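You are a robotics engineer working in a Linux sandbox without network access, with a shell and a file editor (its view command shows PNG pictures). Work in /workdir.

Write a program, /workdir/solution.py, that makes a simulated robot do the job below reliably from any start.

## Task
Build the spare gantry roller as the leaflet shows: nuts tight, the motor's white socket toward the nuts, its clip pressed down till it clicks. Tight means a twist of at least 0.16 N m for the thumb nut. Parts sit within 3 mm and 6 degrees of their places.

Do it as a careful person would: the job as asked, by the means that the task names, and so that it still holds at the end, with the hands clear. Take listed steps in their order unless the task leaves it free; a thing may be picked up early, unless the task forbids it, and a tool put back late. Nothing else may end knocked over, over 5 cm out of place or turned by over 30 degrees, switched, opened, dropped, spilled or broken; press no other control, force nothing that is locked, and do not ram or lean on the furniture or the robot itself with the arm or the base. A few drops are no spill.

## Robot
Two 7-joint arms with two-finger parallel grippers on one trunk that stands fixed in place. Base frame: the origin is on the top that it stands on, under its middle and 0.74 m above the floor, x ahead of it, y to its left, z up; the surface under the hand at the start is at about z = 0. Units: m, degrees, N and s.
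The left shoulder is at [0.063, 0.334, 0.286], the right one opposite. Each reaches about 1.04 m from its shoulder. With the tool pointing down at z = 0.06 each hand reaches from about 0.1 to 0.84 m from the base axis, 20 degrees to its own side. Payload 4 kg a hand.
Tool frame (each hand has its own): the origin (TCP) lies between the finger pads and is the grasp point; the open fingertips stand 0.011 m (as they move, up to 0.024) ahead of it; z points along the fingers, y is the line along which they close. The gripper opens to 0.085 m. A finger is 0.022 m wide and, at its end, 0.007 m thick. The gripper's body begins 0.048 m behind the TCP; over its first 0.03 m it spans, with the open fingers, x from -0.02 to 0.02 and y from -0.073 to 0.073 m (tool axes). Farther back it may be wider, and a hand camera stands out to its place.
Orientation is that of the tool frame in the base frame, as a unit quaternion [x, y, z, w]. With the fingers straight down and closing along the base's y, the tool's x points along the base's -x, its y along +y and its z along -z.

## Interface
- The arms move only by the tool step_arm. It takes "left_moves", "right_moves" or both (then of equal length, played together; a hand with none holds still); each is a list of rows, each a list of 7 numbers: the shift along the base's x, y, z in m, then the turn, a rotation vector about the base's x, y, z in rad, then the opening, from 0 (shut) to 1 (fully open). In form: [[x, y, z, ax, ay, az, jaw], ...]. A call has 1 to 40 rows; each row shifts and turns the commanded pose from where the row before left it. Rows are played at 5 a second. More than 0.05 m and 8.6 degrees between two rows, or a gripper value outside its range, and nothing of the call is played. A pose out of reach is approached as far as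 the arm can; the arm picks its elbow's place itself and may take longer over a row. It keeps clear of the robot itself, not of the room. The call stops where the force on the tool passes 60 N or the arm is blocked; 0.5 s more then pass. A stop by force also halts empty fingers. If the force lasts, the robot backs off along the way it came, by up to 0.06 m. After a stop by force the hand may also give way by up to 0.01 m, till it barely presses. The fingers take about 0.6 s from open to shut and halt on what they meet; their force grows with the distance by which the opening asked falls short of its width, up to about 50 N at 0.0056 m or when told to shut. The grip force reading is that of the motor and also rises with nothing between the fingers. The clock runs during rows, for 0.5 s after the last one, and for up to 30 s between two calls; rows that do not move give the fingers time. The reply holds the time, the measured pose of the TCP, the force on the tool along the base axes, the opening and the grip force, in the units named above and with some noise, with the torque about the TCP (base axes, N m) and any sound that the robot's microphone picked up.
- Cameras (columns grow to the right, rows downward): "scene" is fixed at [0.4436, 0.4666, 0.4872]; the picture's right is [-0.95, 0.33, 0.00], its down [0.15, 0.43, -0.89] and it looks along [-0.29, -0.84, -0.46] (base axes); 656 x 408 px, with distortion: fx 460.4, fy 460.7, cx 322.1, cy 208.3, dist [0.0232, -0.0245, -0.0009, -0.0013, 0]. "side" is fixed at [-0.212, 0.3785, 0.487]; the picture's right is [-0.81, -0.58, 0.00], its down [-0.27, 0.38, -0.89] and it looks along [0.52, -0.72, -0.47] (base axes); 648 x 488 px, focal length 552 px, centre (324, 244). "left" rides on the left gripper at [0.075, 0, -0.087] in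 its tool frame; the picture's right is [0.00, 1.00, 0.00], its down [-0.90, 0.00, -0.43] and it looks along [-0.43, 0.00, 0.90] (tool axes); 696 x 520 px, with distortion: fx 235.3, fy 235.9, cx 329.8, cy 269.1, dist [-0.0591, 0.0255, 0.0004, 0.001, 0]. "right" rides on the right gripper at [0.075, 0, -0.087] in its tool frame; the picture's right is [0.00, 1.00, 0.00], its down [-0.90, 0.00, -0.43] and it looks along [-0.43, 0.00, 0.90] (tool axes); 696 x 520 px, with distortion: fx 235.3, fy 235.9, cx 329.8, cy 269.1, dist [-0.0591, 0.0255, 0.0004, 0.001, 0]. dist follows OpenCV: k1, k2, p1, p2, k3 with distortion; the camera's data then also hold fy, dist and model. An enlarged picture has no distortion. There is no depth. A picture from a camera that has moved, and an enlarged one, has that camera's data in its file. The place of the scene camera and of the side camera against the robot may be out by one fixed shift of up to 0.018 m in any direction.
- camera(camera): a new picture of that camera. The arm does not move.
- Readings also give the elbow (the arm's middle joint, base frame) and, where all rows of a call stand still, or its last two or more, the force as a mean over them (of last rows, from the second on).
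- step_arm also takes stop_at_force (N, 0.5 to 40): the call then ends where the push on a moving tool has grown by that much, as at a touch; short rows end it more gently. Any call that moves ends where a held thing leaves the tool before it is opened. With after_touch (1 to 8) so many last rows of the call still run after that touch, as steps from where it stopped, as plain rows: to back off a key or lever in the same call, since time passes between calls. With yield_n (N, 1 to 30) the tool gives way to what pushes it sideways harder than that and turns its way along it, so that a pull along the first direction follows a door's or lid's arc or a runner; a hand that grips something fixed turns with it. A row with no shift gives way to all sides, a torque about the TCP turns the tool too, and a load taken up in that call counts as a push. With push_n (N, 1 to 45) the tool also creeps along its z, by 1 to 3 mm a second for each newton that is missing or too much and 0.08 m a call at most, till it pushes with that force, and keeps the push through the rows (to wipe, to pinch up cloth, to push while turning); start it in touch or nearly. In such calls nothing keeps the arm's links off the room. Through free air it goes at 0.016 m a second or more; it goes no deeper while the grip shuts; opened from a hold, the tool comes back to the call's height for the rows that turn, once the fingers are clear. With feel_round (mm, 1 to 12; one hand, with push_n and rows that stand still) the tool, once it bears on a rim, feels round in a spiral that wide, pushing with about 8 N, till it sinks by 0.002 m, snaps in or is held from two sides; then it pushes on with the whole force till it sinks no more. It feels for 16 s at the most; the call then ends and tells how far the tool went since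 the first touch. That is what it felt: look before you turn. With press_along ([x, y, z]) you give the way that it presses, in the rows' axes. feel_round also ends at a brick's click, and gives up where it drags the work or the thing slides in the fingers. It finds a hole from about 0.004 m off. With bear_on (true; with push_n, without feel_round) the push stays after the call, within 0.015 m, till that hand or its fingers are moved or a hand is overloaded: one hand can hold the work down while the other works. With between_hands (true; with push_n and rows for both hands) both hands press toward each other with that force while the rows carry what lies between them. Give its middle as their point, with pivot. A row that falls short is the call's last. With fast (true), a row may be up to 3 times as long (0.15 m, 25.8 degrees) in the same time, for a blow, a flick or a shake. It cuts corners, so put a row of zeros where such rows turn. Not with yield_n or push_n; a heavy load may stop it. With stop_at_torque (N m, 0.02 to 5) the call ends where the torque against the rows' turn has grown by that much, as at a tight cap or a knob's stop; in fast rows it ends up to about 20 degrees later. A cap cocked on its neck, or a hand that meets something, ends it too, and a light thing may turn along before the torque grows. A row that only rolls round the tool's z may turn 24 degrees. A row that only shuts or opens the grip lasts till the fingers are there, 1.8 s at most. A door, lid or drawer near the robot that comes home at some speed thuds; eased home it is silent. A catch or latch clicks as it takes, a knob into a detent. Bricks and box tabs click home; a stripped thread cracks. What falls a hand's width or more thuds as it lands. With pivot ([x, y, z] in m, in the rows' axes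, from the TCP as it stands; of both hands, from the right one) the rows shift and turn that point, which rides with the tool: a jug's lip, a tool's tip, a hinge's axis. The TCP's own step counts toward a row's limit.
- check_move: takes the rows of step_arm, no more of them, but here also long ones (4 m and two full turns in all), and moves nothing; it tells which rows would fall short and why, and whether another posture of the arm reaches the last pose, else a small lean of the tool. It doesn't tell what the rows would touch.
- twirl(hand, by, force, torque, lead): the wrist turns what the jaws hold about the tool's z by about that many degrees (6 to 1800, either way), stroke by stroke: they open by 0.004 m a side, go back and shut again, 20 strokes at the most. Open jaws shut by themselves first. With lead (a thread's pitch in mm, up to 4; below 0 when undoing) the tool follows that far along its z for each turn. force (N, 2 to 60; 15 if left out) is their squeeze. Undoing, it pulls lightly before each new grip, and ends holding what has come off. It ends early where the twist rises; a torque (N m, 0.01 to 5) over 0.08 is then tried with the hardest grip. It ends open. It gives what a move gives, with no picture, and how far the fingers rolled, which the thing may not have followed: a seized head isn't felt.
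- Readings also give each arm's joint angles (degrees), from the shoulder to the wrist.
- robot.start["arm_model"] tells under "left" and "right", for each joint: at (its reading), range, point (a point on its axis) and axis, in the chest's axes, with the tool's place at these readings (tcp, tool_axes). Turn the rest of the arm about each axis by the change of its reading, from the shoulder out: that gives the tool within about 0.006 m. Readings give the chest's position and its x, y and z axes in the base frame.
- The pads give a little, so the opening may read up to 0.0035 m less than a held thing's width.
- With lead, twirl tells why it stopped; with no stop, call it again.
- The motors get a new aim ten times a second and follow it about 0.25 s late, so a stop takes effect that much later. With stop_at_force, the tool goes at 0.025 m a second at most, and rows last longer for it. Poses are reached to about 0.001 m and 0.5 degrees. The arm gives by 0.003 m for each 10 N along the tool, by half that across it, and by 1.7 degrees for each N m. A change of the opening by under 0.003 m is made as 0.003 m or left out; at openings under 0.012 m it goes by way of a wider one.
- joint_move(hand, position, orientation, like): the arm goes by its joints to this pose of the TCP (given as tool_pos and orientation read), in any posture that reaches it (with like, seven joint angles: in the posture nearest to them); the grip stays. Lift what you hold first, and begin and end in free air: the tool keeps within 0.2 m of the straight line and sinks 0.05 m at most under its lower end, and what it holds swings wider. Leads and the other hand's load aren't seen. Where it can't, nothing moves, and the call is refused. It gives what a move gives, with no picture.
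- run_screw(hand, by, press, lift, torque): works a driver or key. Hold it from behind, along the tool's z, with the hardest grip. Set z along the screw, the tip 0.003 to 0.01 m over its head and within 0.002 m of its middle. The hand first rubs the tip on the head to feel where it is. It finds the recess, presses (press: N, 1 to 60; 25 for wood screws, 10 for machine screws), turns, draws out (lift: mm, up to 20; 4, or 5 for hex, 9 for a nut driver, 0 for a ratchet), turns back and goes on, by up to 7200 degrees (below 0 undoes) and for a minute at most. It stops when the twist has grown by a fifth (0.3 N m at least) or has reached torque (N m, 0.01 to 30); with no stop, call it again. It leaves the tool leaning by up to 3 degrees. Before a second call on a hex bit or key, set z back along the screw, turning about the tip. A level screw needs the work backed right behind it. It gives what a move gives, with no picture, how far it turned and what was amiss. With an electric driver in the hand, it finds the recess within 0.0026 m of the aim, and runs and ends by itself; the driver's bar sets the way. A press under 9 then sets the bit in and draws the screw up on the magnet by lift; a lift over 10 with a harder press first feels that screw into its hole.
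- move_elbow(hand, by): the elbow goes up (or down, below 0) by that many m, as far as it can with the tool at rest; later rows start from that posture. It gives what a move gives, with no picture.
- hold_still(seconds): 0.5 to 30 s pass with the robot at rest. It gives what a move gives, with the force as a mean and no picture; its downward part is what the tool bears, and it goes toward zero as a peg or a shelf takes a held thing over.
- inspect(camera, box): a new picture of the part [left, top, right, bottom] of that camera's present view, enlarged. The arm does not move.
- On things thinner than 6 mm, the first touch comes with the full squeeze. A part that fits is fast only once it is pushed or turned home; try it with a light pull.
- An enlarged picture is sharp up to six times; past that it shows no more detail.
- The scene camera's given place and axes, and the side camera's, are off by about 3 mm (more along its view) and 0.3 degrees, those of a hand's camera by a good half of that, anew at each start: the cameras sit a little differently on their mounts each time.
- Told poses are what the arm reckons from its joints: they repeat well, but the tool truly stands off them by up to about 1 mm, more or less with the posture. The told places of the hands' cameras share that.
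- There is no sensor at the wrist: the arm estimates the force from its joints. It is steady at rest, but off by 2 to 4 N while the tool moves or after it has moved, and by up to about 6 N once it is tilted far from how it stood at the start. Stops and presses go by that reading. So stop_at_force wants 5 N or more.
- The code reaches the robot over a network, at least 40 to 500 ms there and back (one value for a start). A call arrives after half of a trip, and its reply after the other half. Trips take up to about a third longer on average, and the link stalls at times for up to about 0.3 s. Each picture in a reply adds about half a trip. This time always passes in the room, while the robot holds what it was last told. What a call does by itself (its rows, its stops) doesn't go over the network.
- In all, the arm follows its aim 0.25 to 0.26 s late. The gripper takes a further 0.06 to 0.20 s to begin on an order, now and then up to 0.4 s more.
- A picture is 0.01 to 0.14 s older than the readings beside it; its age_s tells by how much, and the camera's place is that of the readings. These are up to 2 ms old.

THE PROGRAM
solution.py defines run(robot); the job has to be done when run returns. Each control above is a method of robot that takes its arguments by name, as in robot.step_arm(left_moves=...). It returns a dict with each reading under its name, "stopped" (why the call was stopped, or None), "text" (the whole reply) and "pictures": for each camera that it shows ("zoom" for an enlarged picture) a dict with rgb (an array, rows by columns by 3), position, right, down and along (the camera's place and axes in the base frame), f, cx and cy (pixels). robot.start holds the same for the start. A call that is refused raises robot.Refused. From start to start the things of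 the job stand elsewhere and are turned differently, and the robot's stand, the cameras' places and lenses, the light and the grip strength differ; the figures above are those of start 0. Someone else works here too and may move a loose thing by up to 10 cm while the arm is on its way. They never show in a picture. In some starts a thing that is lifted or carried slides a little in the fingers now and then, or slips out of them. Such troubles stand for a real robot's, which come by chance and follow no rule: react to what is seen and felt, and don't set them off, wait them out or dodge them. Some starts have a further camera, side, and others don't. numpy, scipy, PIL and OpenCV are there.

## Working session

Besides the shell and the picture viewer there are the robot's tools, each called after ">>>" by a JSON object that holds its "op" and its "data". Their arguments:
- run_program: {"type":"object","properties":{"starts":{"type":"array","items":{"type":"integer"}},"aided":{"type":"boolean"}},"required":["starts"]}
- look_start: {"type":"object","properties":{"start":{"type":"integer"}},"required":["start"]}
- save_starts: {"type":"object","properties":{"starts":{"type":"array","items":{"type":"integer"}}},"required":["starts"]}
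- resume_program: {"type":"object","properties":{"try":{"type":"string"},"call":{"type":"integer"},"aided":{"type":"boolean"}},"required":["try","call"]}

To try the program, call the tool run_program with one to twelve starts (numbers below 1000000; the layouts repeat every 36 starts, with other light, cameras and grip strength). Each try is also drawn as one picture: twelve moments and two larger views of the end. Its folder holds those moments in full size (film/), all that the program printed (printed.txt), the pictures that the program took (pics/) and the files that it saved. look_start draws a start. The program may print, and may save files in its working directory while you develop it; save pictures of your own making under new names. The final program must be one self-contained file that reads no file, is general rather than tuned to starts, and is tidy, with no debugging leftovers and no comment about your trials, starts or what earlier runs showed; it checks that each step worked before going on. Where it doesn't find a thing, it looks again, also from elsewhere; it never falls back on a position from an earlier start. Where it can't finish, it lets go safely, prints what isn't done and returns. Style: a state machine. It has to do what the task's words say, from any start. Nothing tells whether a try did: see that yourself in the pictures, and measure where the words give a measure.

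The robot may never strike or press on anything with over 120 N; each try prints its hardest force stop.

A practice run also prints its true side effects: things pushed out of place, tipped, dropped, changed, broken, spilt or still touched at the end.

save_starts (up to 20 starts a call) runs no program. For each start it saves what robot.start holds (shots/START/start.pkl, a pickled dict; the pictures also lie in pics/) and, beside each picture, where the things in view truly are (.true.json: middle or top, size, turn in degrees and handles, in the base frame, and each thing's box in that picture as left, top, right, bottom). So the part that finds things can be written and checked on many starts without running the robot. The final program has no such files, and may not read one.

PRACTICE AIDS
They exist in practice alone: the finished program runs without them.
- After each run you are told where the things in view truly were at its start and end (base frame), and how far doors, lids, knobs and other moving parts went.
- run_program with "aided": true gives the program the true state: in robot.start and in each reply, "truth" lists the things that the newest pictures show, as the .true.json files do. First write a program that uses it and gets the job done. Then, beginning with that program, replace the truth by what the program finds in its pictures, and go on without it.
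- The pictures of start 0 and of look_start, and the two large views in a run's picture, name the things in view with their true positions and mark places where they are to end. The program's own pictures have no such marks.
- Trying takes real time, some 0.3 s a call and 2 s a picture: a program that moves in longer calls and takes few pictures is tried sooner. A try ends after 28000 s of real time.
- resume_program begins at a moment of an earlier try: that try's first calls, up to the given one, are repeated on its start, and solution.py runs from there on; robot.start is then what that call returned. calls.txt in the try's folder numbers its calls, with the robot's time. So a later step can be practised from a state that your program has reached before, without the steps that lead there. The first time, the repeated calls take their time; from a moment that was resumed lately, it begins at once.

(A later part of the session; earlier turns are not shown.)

```bash
cd /workdir && ls -la . dev view runs | head -150
```

```text
.:
total 44
drwxr-xr-x  8 agent agent 4096 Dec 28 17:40 .
drwxr-xr-x 22 root  root  4096 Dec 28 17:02 ..
drwxr-xr-x  2 agent agent 4096 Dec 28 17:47 dev
drwxr-xr-x  2 agent agent 4096 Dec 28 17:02 pics
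drwxr-xr-x  7 agent agent 4096 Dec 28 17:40 runs
drwxr-xr-x 38 agent agent 4096 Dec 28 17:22 shots
-rw-r--r--  1 agent agent 8111 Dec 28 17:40 solution.py
drwxr-xr-x  3 agent agent 4096 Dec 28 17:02 start0
drwxr-xr-x  2 agent agent 4096 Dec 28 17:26 view

dev:
total 73980
drwxr-xr-x 2 agent agent     4096 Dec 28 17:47 .
drwxr-xr-x 8 agent agent     4096 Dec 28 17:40 ..
-rw-r--r-- 1 agent agent 75651849 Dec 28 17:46 S15.pkl
-rw-r--r-- 1 agent agent     5960 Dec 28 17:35 ba.py
-rw-r--r-- 1 agent agent     2638 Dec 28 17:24 base0.py
-rw-r--r-- 1 agent agent     1754 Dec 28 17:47 c1.py
-rw-r--r-- 1 agent agent     1469 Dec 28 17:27 cam0.py
-rw-r--r-- 1 agent agent     1497 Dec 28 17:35 jp.pkl
-rw-r--r-- 1 agent agent     2133 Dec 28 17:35 jp2.pkl
-rw-r--r-- 1 agent agent      591 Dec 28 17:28 k1.py
-rw-r--r-- 1 agent agent     3421 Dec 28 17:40 kin0.py
-rw-r--r-- 1 agent agent     1130 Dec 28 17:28 m1.py
-rw-r--r-- 1 agent agent     1537 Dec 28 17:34 m2.py
-rw-r--r-- 1 agent agent     2379 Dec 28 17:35 m3.py
-rw-r--r-- 1 agent agent      681 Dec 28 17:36 m4.py
-rw-r--r-- 1 agent agent     3602 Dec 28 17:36 m5.py
-rw-r--r-- 1 agent agent     6545 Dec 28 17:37 m6.py
-rw-r--r-- 1 agent agent     1067 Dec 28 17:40 m7.py
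-rw-r--r-- 1 agent agent     4808 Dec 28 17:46 m8.py
-rw-r--r-- 1 agent agent      278 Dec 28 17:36 motor0.pkl
-rw-r--r-- 1 agent agent      942 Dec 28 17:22 overview.py
-rw-r--r-- 1 agent agent      688 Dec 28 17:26 sheet.py
-rw-r--r-- 1 agent agent      540 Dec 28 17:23 truth.py

runs:
total 28
drwxr-xr-x 7 agent agent 4096 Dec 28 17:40 .
drwxr-xr-x 8 agent agent 4096 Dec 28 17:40 ..
drwxr-xr-x 4 agent agent 4096 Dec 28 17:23 003_start7
drwxr-xr-x 4 agent agent 4096 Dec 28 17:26 004_start7
drwxr-xr-x 4 agent agent 4096 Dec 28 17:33 005_start7
drwxr-xr-x 4 agent agent 4096 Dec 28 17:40 006_start15
drwxr-xr-x 4 agent agent 4096 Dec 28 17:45 007_start15

view:
total 22348
drwxr-xr-x 2 agent agent    4096 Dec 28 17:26 .
drwxr-xr-x 8 agent agent    4096 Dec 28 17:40 ..
-rw-r--r-- 1 agent agent 1570327 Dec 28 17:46 a.png
-rw-r--r-- 1 agent agent 2606034 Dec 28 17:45 b.png
-rw-r--r-- 1 agent agent 2161835 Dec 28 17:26 c.png
-rw-r--r-- 1 agent agent 2302393 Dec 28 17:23 leaf.png
-rw-r--r-- 1 agent agent 3558736 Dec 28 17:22 sc0.png
-rw-r--r-- 1 agent agent 3569712 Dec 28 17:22 sc1.png
-rw-r--r-- 1 agent agent 3536086 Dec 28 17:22 sc2.png
-rw-r--r-- 1 agent agent 3555064 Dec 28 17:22 sc3.png
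```

```bash
cd /workdir && cat dev/truth.py dev/cam0.py dev/sheet.py dev/ba.py dev/kin0.py dev/base0.py
```

```text
import json,glob
def things(s):
    th={}
    for f in sorted(glob.glob(f'/workdir/shots/{s}/pics/*.true.json')):
        for t in json.load(open(f))['things']:
            t.pop('box',None)
            th[(t['name'],tuple(t['centre']))]=t
    return list(th.values())
if __name__=='__main__':
    for s in range(36):
        print(s,[ (t['name'][:5],t['centre'],t['yaw'],t['tilt']) for t in things(s) if t['name'] in('motor plate','stepper motor')], [t for t in things(s) if t['tilt'] and t['name'] not in('motor plate','stepper motor')])
import numpy as np, cv2, pickle
def start(s): return pickle.load(open(f'/workdir/shots/{s}/start.pkl','rb'))
def axes(p):
    A=np.array([p['right'],p['down'],p['along']]); u,_,v=np.linalg.svd(A); return u@v
def proj(p,P):
    q=(np.atleast_2d(P)-p['position'])@axes(p).T
    x,y=q[:,0]/q[:,2],q[:,1]/q[:,2]
    if 'dist' in p:
        k1,k2,p1,p2,k3=p['dist']; r2=x*x+y*y; k=1+k1*r2+k2*r2*r2
        x,y=x*k+2*p1*x*y+p2*(r2+2*x*x),y*k+p1*(r2+2*y*y)+2*p2*x*y
    uv=np.c_[p['cx']+p['f']*x,p['cy']+p.get('fy',p['f'])*y]
    uv[q[:,2]<=0.01]=-1e5
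    return uv
def ray(p,uv):
    uv=np.atleast_2d(np.array(uv,float))
    K=np.array([[p['f'],0,p['cx']],[0,p.get('fy',p['f']),p['cy']],[0,0,1]])
    xy=cv2.undistortPoints(uv[:,None],K,np.array(p.get('dist',np.zeros(5)),float))[:,0]
    d=np.c_[xy,np.ones(len(xy))]@axes(p); return d/np.linalg.norm(d,axis=1)[:,None]
def onz(p,uv,z=0):
    d=ray(p,uv); return p['position']+d*((z-p['position'][2])/d[:,2])[:,None]
def tri(obs):
    A=0;b=0
    for p,uv in obs:
        d=ray(p,uv)[0]; M=np.eye(3)-np.outer(d,d); A=A+M; b=b+M@p['position']
    P=np.linalg.solve(A,b); return P,[float(np.round(np.linalg.norm(proj(p,P)[0]-uv),1)) for p,uv in obs]
def ortho(p,x0,x1,y0,y1,z,res):
    X,Y=np.meshgrid(np.arange(x1,x0,-res),np.arange(y1,y0,-res),indexing='ij')
    uv=proj(p,np.c_[X.ravel(),Y.ravel(),np.full(X.size,z)]).reshape(*X.shape,2).astype(np.float32)
    return cv2.remap(p['rgb'],uv[...,0],uv[...,1],cv2.INTER_LINEAR)
import cv2,numpy as np,sys
def sheet(ims,out,cols=3,w=None,labels=None):
    ims=[i if i.ndim==3 else cv2.cvtColor(i,cv2.COLOR_GRAY2BGR) for i in ims]
    if w: ims=[cv2.resize(i,(w,int(i.shape[0]*w/i.shape[1])),interpolation=cv2.INTER_AREA) for i in ims]
    H=max(i.shape[0] for i in ims); W=max(i.shape[1] for i in ims)
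    ims=[cv2.copyMakeBorder(i,0,H-i.shape[0],0,W-i.shape[1],0) for i in ims]
    for k,i in enumerate(ims): cv2.putText(i,str(labels[k] if labels else k),(5,18),0,0.55,(255,255,0),2)
    while len(ims)%cols: ims.append(np.zeros_like(ims[0]))
    cv2.imwrite(out,cv2.cvtColor(np.vstack([np.hstack(ims[i:i+cols]) for i in range(0,len(ims),cols)]),cv2.COLOR_RGB2BGR))
import sys; sys.path.insert(0,'dev')
from cam0 import *; from sheet import *
from scipy.optimize import least_squares
from scipy.spatial.transform import Rotation as Rot
np.set_printoptions(precision=4, suppress=True, linewidth=200)
def rpoly(corners,radii,n=10,m=4):
    """rounded convex polygon ccw; returns pts, outward normals"""
    C=np.array(corners,float); N=len(C); arcs=[]
    for i in range(N):
        a=C[i]-C[i-1]; b=C[(i+1)%N]-C[i]; a/=np.linalg.norm(a); b/=np.linalg.norm(b)
        na=np.array([a[1],-a[0]]); nb=np.array([b[1],-b[0]]); r=radii[i]
        c=C[i]-r*(na+nb)/(1+na@nb)
        t0=np.arctan2(na[1],na[0]); dt=np.arctan2(na[0]*nb[1]-na[1]*nb[0],na@nb)
        arcs.append((c,r,t0,dt,na,nb))
    P=[];O=[]
    for i in range(N):
        c,r,t0,dt,na,nb=arcs[i]; t=t0+dt*(np.arange(m)+.5)/m; o=np.c_[np.cos(t),np.sin(t)]
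        P.append(c+r*o);O.append(o)
        c2,r2=arcs[(i+1)%N][:2]; f=((np.arange(n)+.5)/n)[:,None]
        P.append((c+r*nb)*(1-f)+(c2+r2*nb)*f); O.append(np.tile(nb,(n,1)))
    return np.vstack(P),np.vstack(O)
def lift(P,z): return np.c_[P,np.broadcast_to(z,len(P))]
def circ(c,r,z,n=24):
    t=np.arange(n)*2*np.pi/n; o=np.c_[np.cos(t),np.sin(t)]; return lift(np.array(c)+r*o,z),lift(np.c_[-o[:,1],o[:,0]],0)
def tang(O): return lift(np.c_[-O[:,1],O[:,0]],0)
def edges(p,P,T,reach,minst=2):
    if 'g' not in p: p['g']=cv2.GaussianBlur(np.sqrt(p['rgb'].astype(np.float32))*16,(0,0),0.8)
    uv=proj(p,P); t=proj(p,P+1e-4*T)-uv; t/=np.linalg.norm(t,axis=1)[:,None]+1e-12; n=np.c_[t[:,1],-t[:,0]]
    s=np.arange(-reach-1,reach+1.1,0.5)
    prof=0
    for a in(-1.5,0,1.5):
        g=(uv[:,None]+s[None,:,None]*n[:,None]+a*t[:,None]).astype(np.float32)-0.5
        prof=prof+cv2.remap(p['g'],g[...,0],g[...,1],cv2.INTER_LINEAR)/3
    d=np.linalg.norm(prof[:,2:]-prof[:,:-2],axis=2); s=s[1:-1]
    k=d[:,1:-1].argmax(1)+1; i=np.arange(len(P)); a,b,c=d[i,k-1],d[i,k],d[i,k+1]
    off=s[k]+0.25*(a-c)/np.minimum(a-2*b+c,-1e-6)
    H,W=p['rgb'].shape[:2]; ok=(uv[:,0]>reach+2)&(uv[:,0]<W-reach-2)&(uv[:,1]>reach+2)&(uv[:,1]<H-reach-2)&(b>minst)&(b>=a)&(b>=c)
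    return uv+off[:,None]*n,n,ok
def draw(p,P,scale=1,col=(0,255,0),im=None):
    if im is None: im=cv2.resize(p['rgb'],None,fx=scale,fy=scale,interpolation=cv2.INTER_CUBIC)
    for u,v in proj(p,P)*scale:
        if 0<=u<im.shape[1] and 0<=v<im.shape[0]: im[int(v),int(u)]=col; cv2.circle(im,(int(u),int(v)),1,col,-1) if scale==1 else None
    return im
def pose(x): return Rot.from_rotvec(x[3:6]).as_matrix(),np.array(x[:3])
def fitall(views,model,par,free,poses,reaches,pprior=None,shared=False,scale=0.5):
    """model(par,camera in body)->P,T,mask ; poses: per view 6-vectors (or one if shared)"""
    par=dict(par); poses=np.array(poses,float)
    def pts(par,x,v,cam=None):
        R,t=pose(x)
        if cam is None: cam=R.T@(v['position']-t)
        P,T,m=model(par,cam); return P@R.T+t,T@R.T,m,cam
    for reach in reaches:
        M=[]
        for i,v in enumerate(views):
            P,T,m,cam=pts(par,poses[0 if shared else i],v); q,n,ok=edges(v,P,T,reach); M.append((q,n,ok&m,cam))
        def res(z):
            pp=dict(par); pp.update(zip(free,z[:len(free)])); X=z[len(free):].reshape(-1,6); out=[]
            for i,v in enumerate(views):
                q,n,ok,cam=M[i]; P=pts(pp,X[0 if shared else i],v,cam)[0]
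                out.append(((proj(v,P[ok])-q[ok])*n[ok]).sum(1))
            if pprior is not None: out.append(pprior(X,pp))
            return np.concatenate(out)
        z0=np.r_[[par[k] for k in free],poses.ravel()]
        sp=None
        r=least_squares(res,z0,loss='cauchy',f_scale=max(scale,reach/5),x_scale='jac',max_nfev=12)
        par.update(zip(free,r.x[:len(free)])); poses=r.x[len(free):].reshape(-1,6)
        print('reach',reach,'n',len(r.fun),'med',np.median(np.abs(r.fun)).round(3),flush=True)
    return par,poses,[(lambda a:a[0][a[2]])(pts(par,poses[0 if shared else i],v)) for i,v in enumerate(views)]
def show(par): print({k:round(float(v),2) for k,v in par.items()})
def bundle(views,model,par,free,poses,reaches,vprior=None,shared=False,iters=4):
    """GN with per-view poses; vprior(i,x)->residual vector"""
    par=dict(par); poses=np.array(poses,float); nf=len(free); nv=1 if shared else len(views)
    for reach in reaches:
        M=[]
        for i,v in enumerate(views):
            R,t=pose(poses[0 if shared else i]); cam=R.T@(v['position']-t); P,T,m=model(par,cam)
            q,n,ok=edges(v,P@R.T+t,T@R.T,reach); M.append((q,n,ok&m,cam))
        for it in range(iters):
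            H=np.zeros((nf+6*nv,)*2); g=np.zeros(nf+6*nv); allr=[]
            for i,v in enumerate(views):
                q,n,ok,cam=M[i]; j=0 if shared else i
                def res(P,x):
                    R,t=pose(x); return ((proj(v,P[ok]@R.T+t)-q[ok])*n[ok]).sum(1)
                P=model(par,cam)[0]; r=res(P,poses[j]); allr.append(r)
                J=[(res(model(dict(par,**{k:par[k]+1e-3}),cam)[0],poses[j])-r)/1e-3 for k in free]
                J+=[(res(P,poses[j]+1e-6*e)-r)/1e-6 for e in np.eye(6)]
                J=np.array(J).T; w=1/(1+(r/max(0.4,reach/5))**2); idx=np.r_[:nf,nf+6*j:nf+6*j+6]
                H[np.ix_(idx,idx)]+=J.T@(J*w[:,None]); g[idx]+=J.T@(w*r)
                if vprior:
                    r=vprior(j,poses[j]); J=np.array([(vprior(j,poses[j]+1e-6*e)-r)/1e-6 for e in np.eye(6)]).T
                    H[np.ix_(idx[nf:],idx[nf:])]+=J.T@J; g[idx[nf:]]+=J.T@r
            d=-np.linalg.solve(H+1e-2*np.eye(len(H)),g)
            for k,dd in zip(free,d): par[k]+=dd
            poses+=d[nf:].reshape(-1,6)
        r=np.concatenate(allr); print('reach',reach,'n',len(r),'med',np.median(np.abs(r)).round(3),flush=True)
    return par,poses
def overlay(v,model,par,x,scale=1,box=None):
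    R,t=pose(x); P,T,m=model(par,R.T@(v['position']-t)); im=draw(v,P[m]@R.T+t,scale)
    return im if box is None else im[int(box[1]*scale):int(box[3]*scale),int(box[0]*scale):int(box[2]*scale)]
def turns(axis, angles):
    k=np.array([[0,-axis[2],axis[1]],[axis[2],0,-axis[0]],[-axis[1],axis[0],0]])
    a=np.asarray(angles)[...,None,None]
    return np.eye(3)+np.sin(a)*k+(1-np.cos(a))*(k@k)
class Chain:
    def __init__(s,model,chest):
        P=np.array(model['point']+[model['tcp']])+chest; A=np.array(model['axis'],float); T=np.array(model['tool_axes']).T
        for j in range(7):
            R=turns(A[j]/np.linalg.norm(A[j]),np.radians(-model['at'][j]))
            P[j+1:]=(P[j+1:]-P[j])@R.T+P[j]; A[j+1:]=A[j+1:]@R.T; T=R@T
        s.P=P; s.A=A.round(); s.T=T.round(); s.sign=s.A.sum(1); s.lim=np.array(model['range'])
        s.l1=P[3,2]-P[1,2]; s.l2=P[5,2]-P[3,2]; s.l3=P[7,2]-P[5,2]; s.S=np.array([*P[0,:2],P[1,2]])
    def fk(s,q):
        q=np.radians(np.atleast_2d(q)); R=np.eye(3)[None]; p=np.tile(s.P[0],(len(q),1)); pts=[p]; ax=[]
        for j in range(7):
            R=R@turns(s.A[j],q[:,j]); ax.append(R@s.A[j]); p=p+R@(s.P[j+1]-s.P[j]); pts.append(p)
        return np.stack(pts,1),R@s.T,np.stack(ax,1)
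    def refine(s,q,p,R,n=4):
        for _ in range(n):
            pts,Rt,ax=s.fk(q)
            e=np.c_[p-pts[:,7],Rot.from_matrix(R@Rt.transpose(0,2,1)).as_rotvec()]
            J=np.concatenate([np.cross(ax,pts[:,7:]-pts[:,:7]),ax],2)
            q=q+np.degrees(J@np.linalg.solve(J.transpose(0,2,1)@J+1e-5*np.eye(6),e[...,None]))[...,0]
        return q,np.linalg.norm(e[:,:3],axis=1)
    def postures(s,p,R,swivel=np.arange(-60,61,10.)):
        W=p-R[:,2]*s.l3; d=np.linalg.norm(W-s.S); u=(W-s.S)/d
        if not abs(s.l1-s.l2)<d<s.l1+s.l2-0.01: return np.zeros((0,7))
        a=(s.l1**2-s.l2**2+d*d)/(2*d); h=np.sqrt(s.l1**2-a*a)
        side=np.cross([0,0,1],u); side/=np.linalg.norm(side); up=np.cross(u,side)
        w=np.radians(swivel)[:,None]
        E=a*u+h*(np.cos(w)*up+np.sin(w)*side); F=W-s.S-E
        Z,Y=np.array([0,0,1.]),np.array([0,1.,0]); out=[]
        for flip in (1,-1):
            t1=np.arctan2(flip*E[:,1],flip*E[:,0]); t2=flip*np.arccos(E[:,2]/s.l1)
            M=turns(Z,t1)@turns(Y,t2); f=np.einsum('nji,nj->ni',M,F)
            t3=np.arctan2(f[:,1],f[:,0]); t4=np.arccos(np.clip(f[:,2]/s.l2,-1,1))
            M=(M@turns(Z,t3)@turns(Y,t4)).transpose(0,2,1)@R@s.T.T
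            for wf in (1,-1):
                out.append(np.c_[t1,t2,t3,t4,np.arctan2(wf*M[:,1,2],wf*M[:,0,2]),wf*np.arccos(np.clip(M[:,2,2],-1,1)),np.arctan2(wf*M[:,2,1],-wf*M[:,2,0])])
        q,e=s.refine(np.degrees(np.vstack(out))*s.sign,p,R)
        q=(q+180)%360-180
        return q[(e<1e-3)&(s.slack(q)>0)]
    def slack(s,q): return np.minimum(q-s.lim[:,0],s.lim[:,1]-q).min(-1)
def jm(b,h,p,R):
    c=Chain(b.robot.start['arm_model'][h],np.array(b.robot.start['chest position']))
    Q=c.postures(p,R); q0=np.array(b.r[h+'_joint angles'])
    if not len(Q): return False
    cost=np.abs(Q-q0).sum(1)*0.0005-c.fk(Q)[0][:,3,2]*2+0.02*np.maximum(0,25-c.slack(Q))+(Q[:,5]<0)*0.3+(Q[:,1]<0)*0.1
    q=Q[cost.argmin()]; t=b.r['time_s']
    try:
        r=b.call('joint_move',hand=h,position=list(map(float,p)),orientation=list(map(float,Rot.from_matrix(R).as_quat())),like=list(map(float,q)))
    except b.robot.Refused as e:
        b.say('JM refused',q,e); return False
    p1,R1=b.pose(h)
    b.say('JM',q.round(),np.array(r[h+'_joint angles']).round(),'dt %.1f'%(r['time_s']-t),(p1-p)*1000,np.degrees(Rot.from_matrix(R1@R.T).as_rotvec()).round(2),r['stopped'])
    return True
import numpy as np, cv2, time, pickle, json
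from scipy.spatial.transform import Rotation as Rot
np.set_printoptions(precision=4, suppress=True, linewidth=200)
DOWN=np.diag([-1.,1,-1])
def rz(d): return Rot.from_euler('z',d,degrees=True).as_matrix()
def ry(d): return Rot.from_euler('y',d,degrees=True).as_matrix()
def rx(d): return Rot.from_euler('x',d,degrees=True).as_matrix()
def down(yaw,pitch=0): return rz(yaw)@ry(pitch)@DOWN
class B:
    def __init__(s,robot):
        s.robot=robot; s.r=robot.start; s.jaw={h:min(1,s.r[h+'_finger_gap']/0.085) for h in('left','right')}; s.log=open('log.txt','w'); s.shots=[]
        s.cam={}
        for h in ('left','right'):
            s.cam[h]=(np.array([0.075,0,-0.087]),np.array([[0,1,0],[-0.9026,0,-0.4305],[-0.4305,0,0.9026]]).T)
        s.K=None
    def say(s,*a): print(*a,file=s.log,flush=True)
    def pose(s,h): return np.array(s.r[h+'_tool_pos']),Rot.from_quat(s.r[h+'_orientation']).as_matrix()
    def call(s,name,**k):
        t=time.time()
        r=getattr(s.robot,name)(**k)
        if 'left_tool_pos' in r: s.r=r
        s.say('##',name,{a:b for a,b in k.items() if 'moves' not in a},'real %.1f'%(time.time()-t)); s.say(r['text'])
        return r
    def go(s,h,p,R=None,jaw=None,spin=0,step=0.04,**k):
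        p0,R0=s.pose(h)
        if R is None: R=R0
        if jaw is not None: s.jaw[h]=jaw
        R1=rz(spin)@R0
        rv=Rot.from_matrix(R@R1.T).as_rotvec()
        n=int(max(1,np.ceil(np.linalg.norm(p-p0)/step),np.ceil((abs(spin)+np.degrees(np.linalg.norm(rv)))/8)))
        Rs=[Rot.from_rotvec(rv*i/n).as_matrix()@rz(spin*i/n)@R0 for i in range(n+1)]
        rows=[[*map(float,(p-p0)/n),*map(float,Rot.from_matrix(Rs[i+1]@Rs[i].T).as_rotvec()),s.jaw[h]] for i in range(n)]
        for i in range(0,n,40): r=s.call('step_arm',**{h+'_moves':rows[i:i+40]},**k)
        p1,R1=s.pose(h)
        s.say('ERR',p1-p,np.degrees(Rot.from_matrix(R1@R.T).as_rotvec()))
        return r
    def zoom(s,h,P,rad,tag=''):
        p,R=s.pose(h); c,A=s.cam[h]
        q=(R@A).T@(P-(p+R@c))
        pic=s.robot.start['pictures'][h] if s.K is None else s.K[h]
        x,y=q[:2]/q[2]; d=pic['dist']; r2=x*x+y*y; k=1+d[0]*r2+d[1]*r2*r2
        u,v=pic['cx']+pic['f']*x*k,pic['cy']+pic['f']*y*k
        H,W=pic['rgb'].shape[:2]
        hh=max(pic['f']*rad/q[2],H/12); hw=hh*W/H
        u=np.clip(u,hw,W-hw); v=np.clip(v,hh,H-hh)
        r=s.call('inspect',camera=h,box=[int(u-hw),int(v-hh),int(u+hw),int(v+hh)])
        z=r['pictures']['zoom']; z=dict(z); z.update(tag=tag,hand=h,tool=(p,R)); s.shots.append(z)
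        return z
    def save(s): pickle.dump(s.shots,open('shots.pkl','wb'))
```

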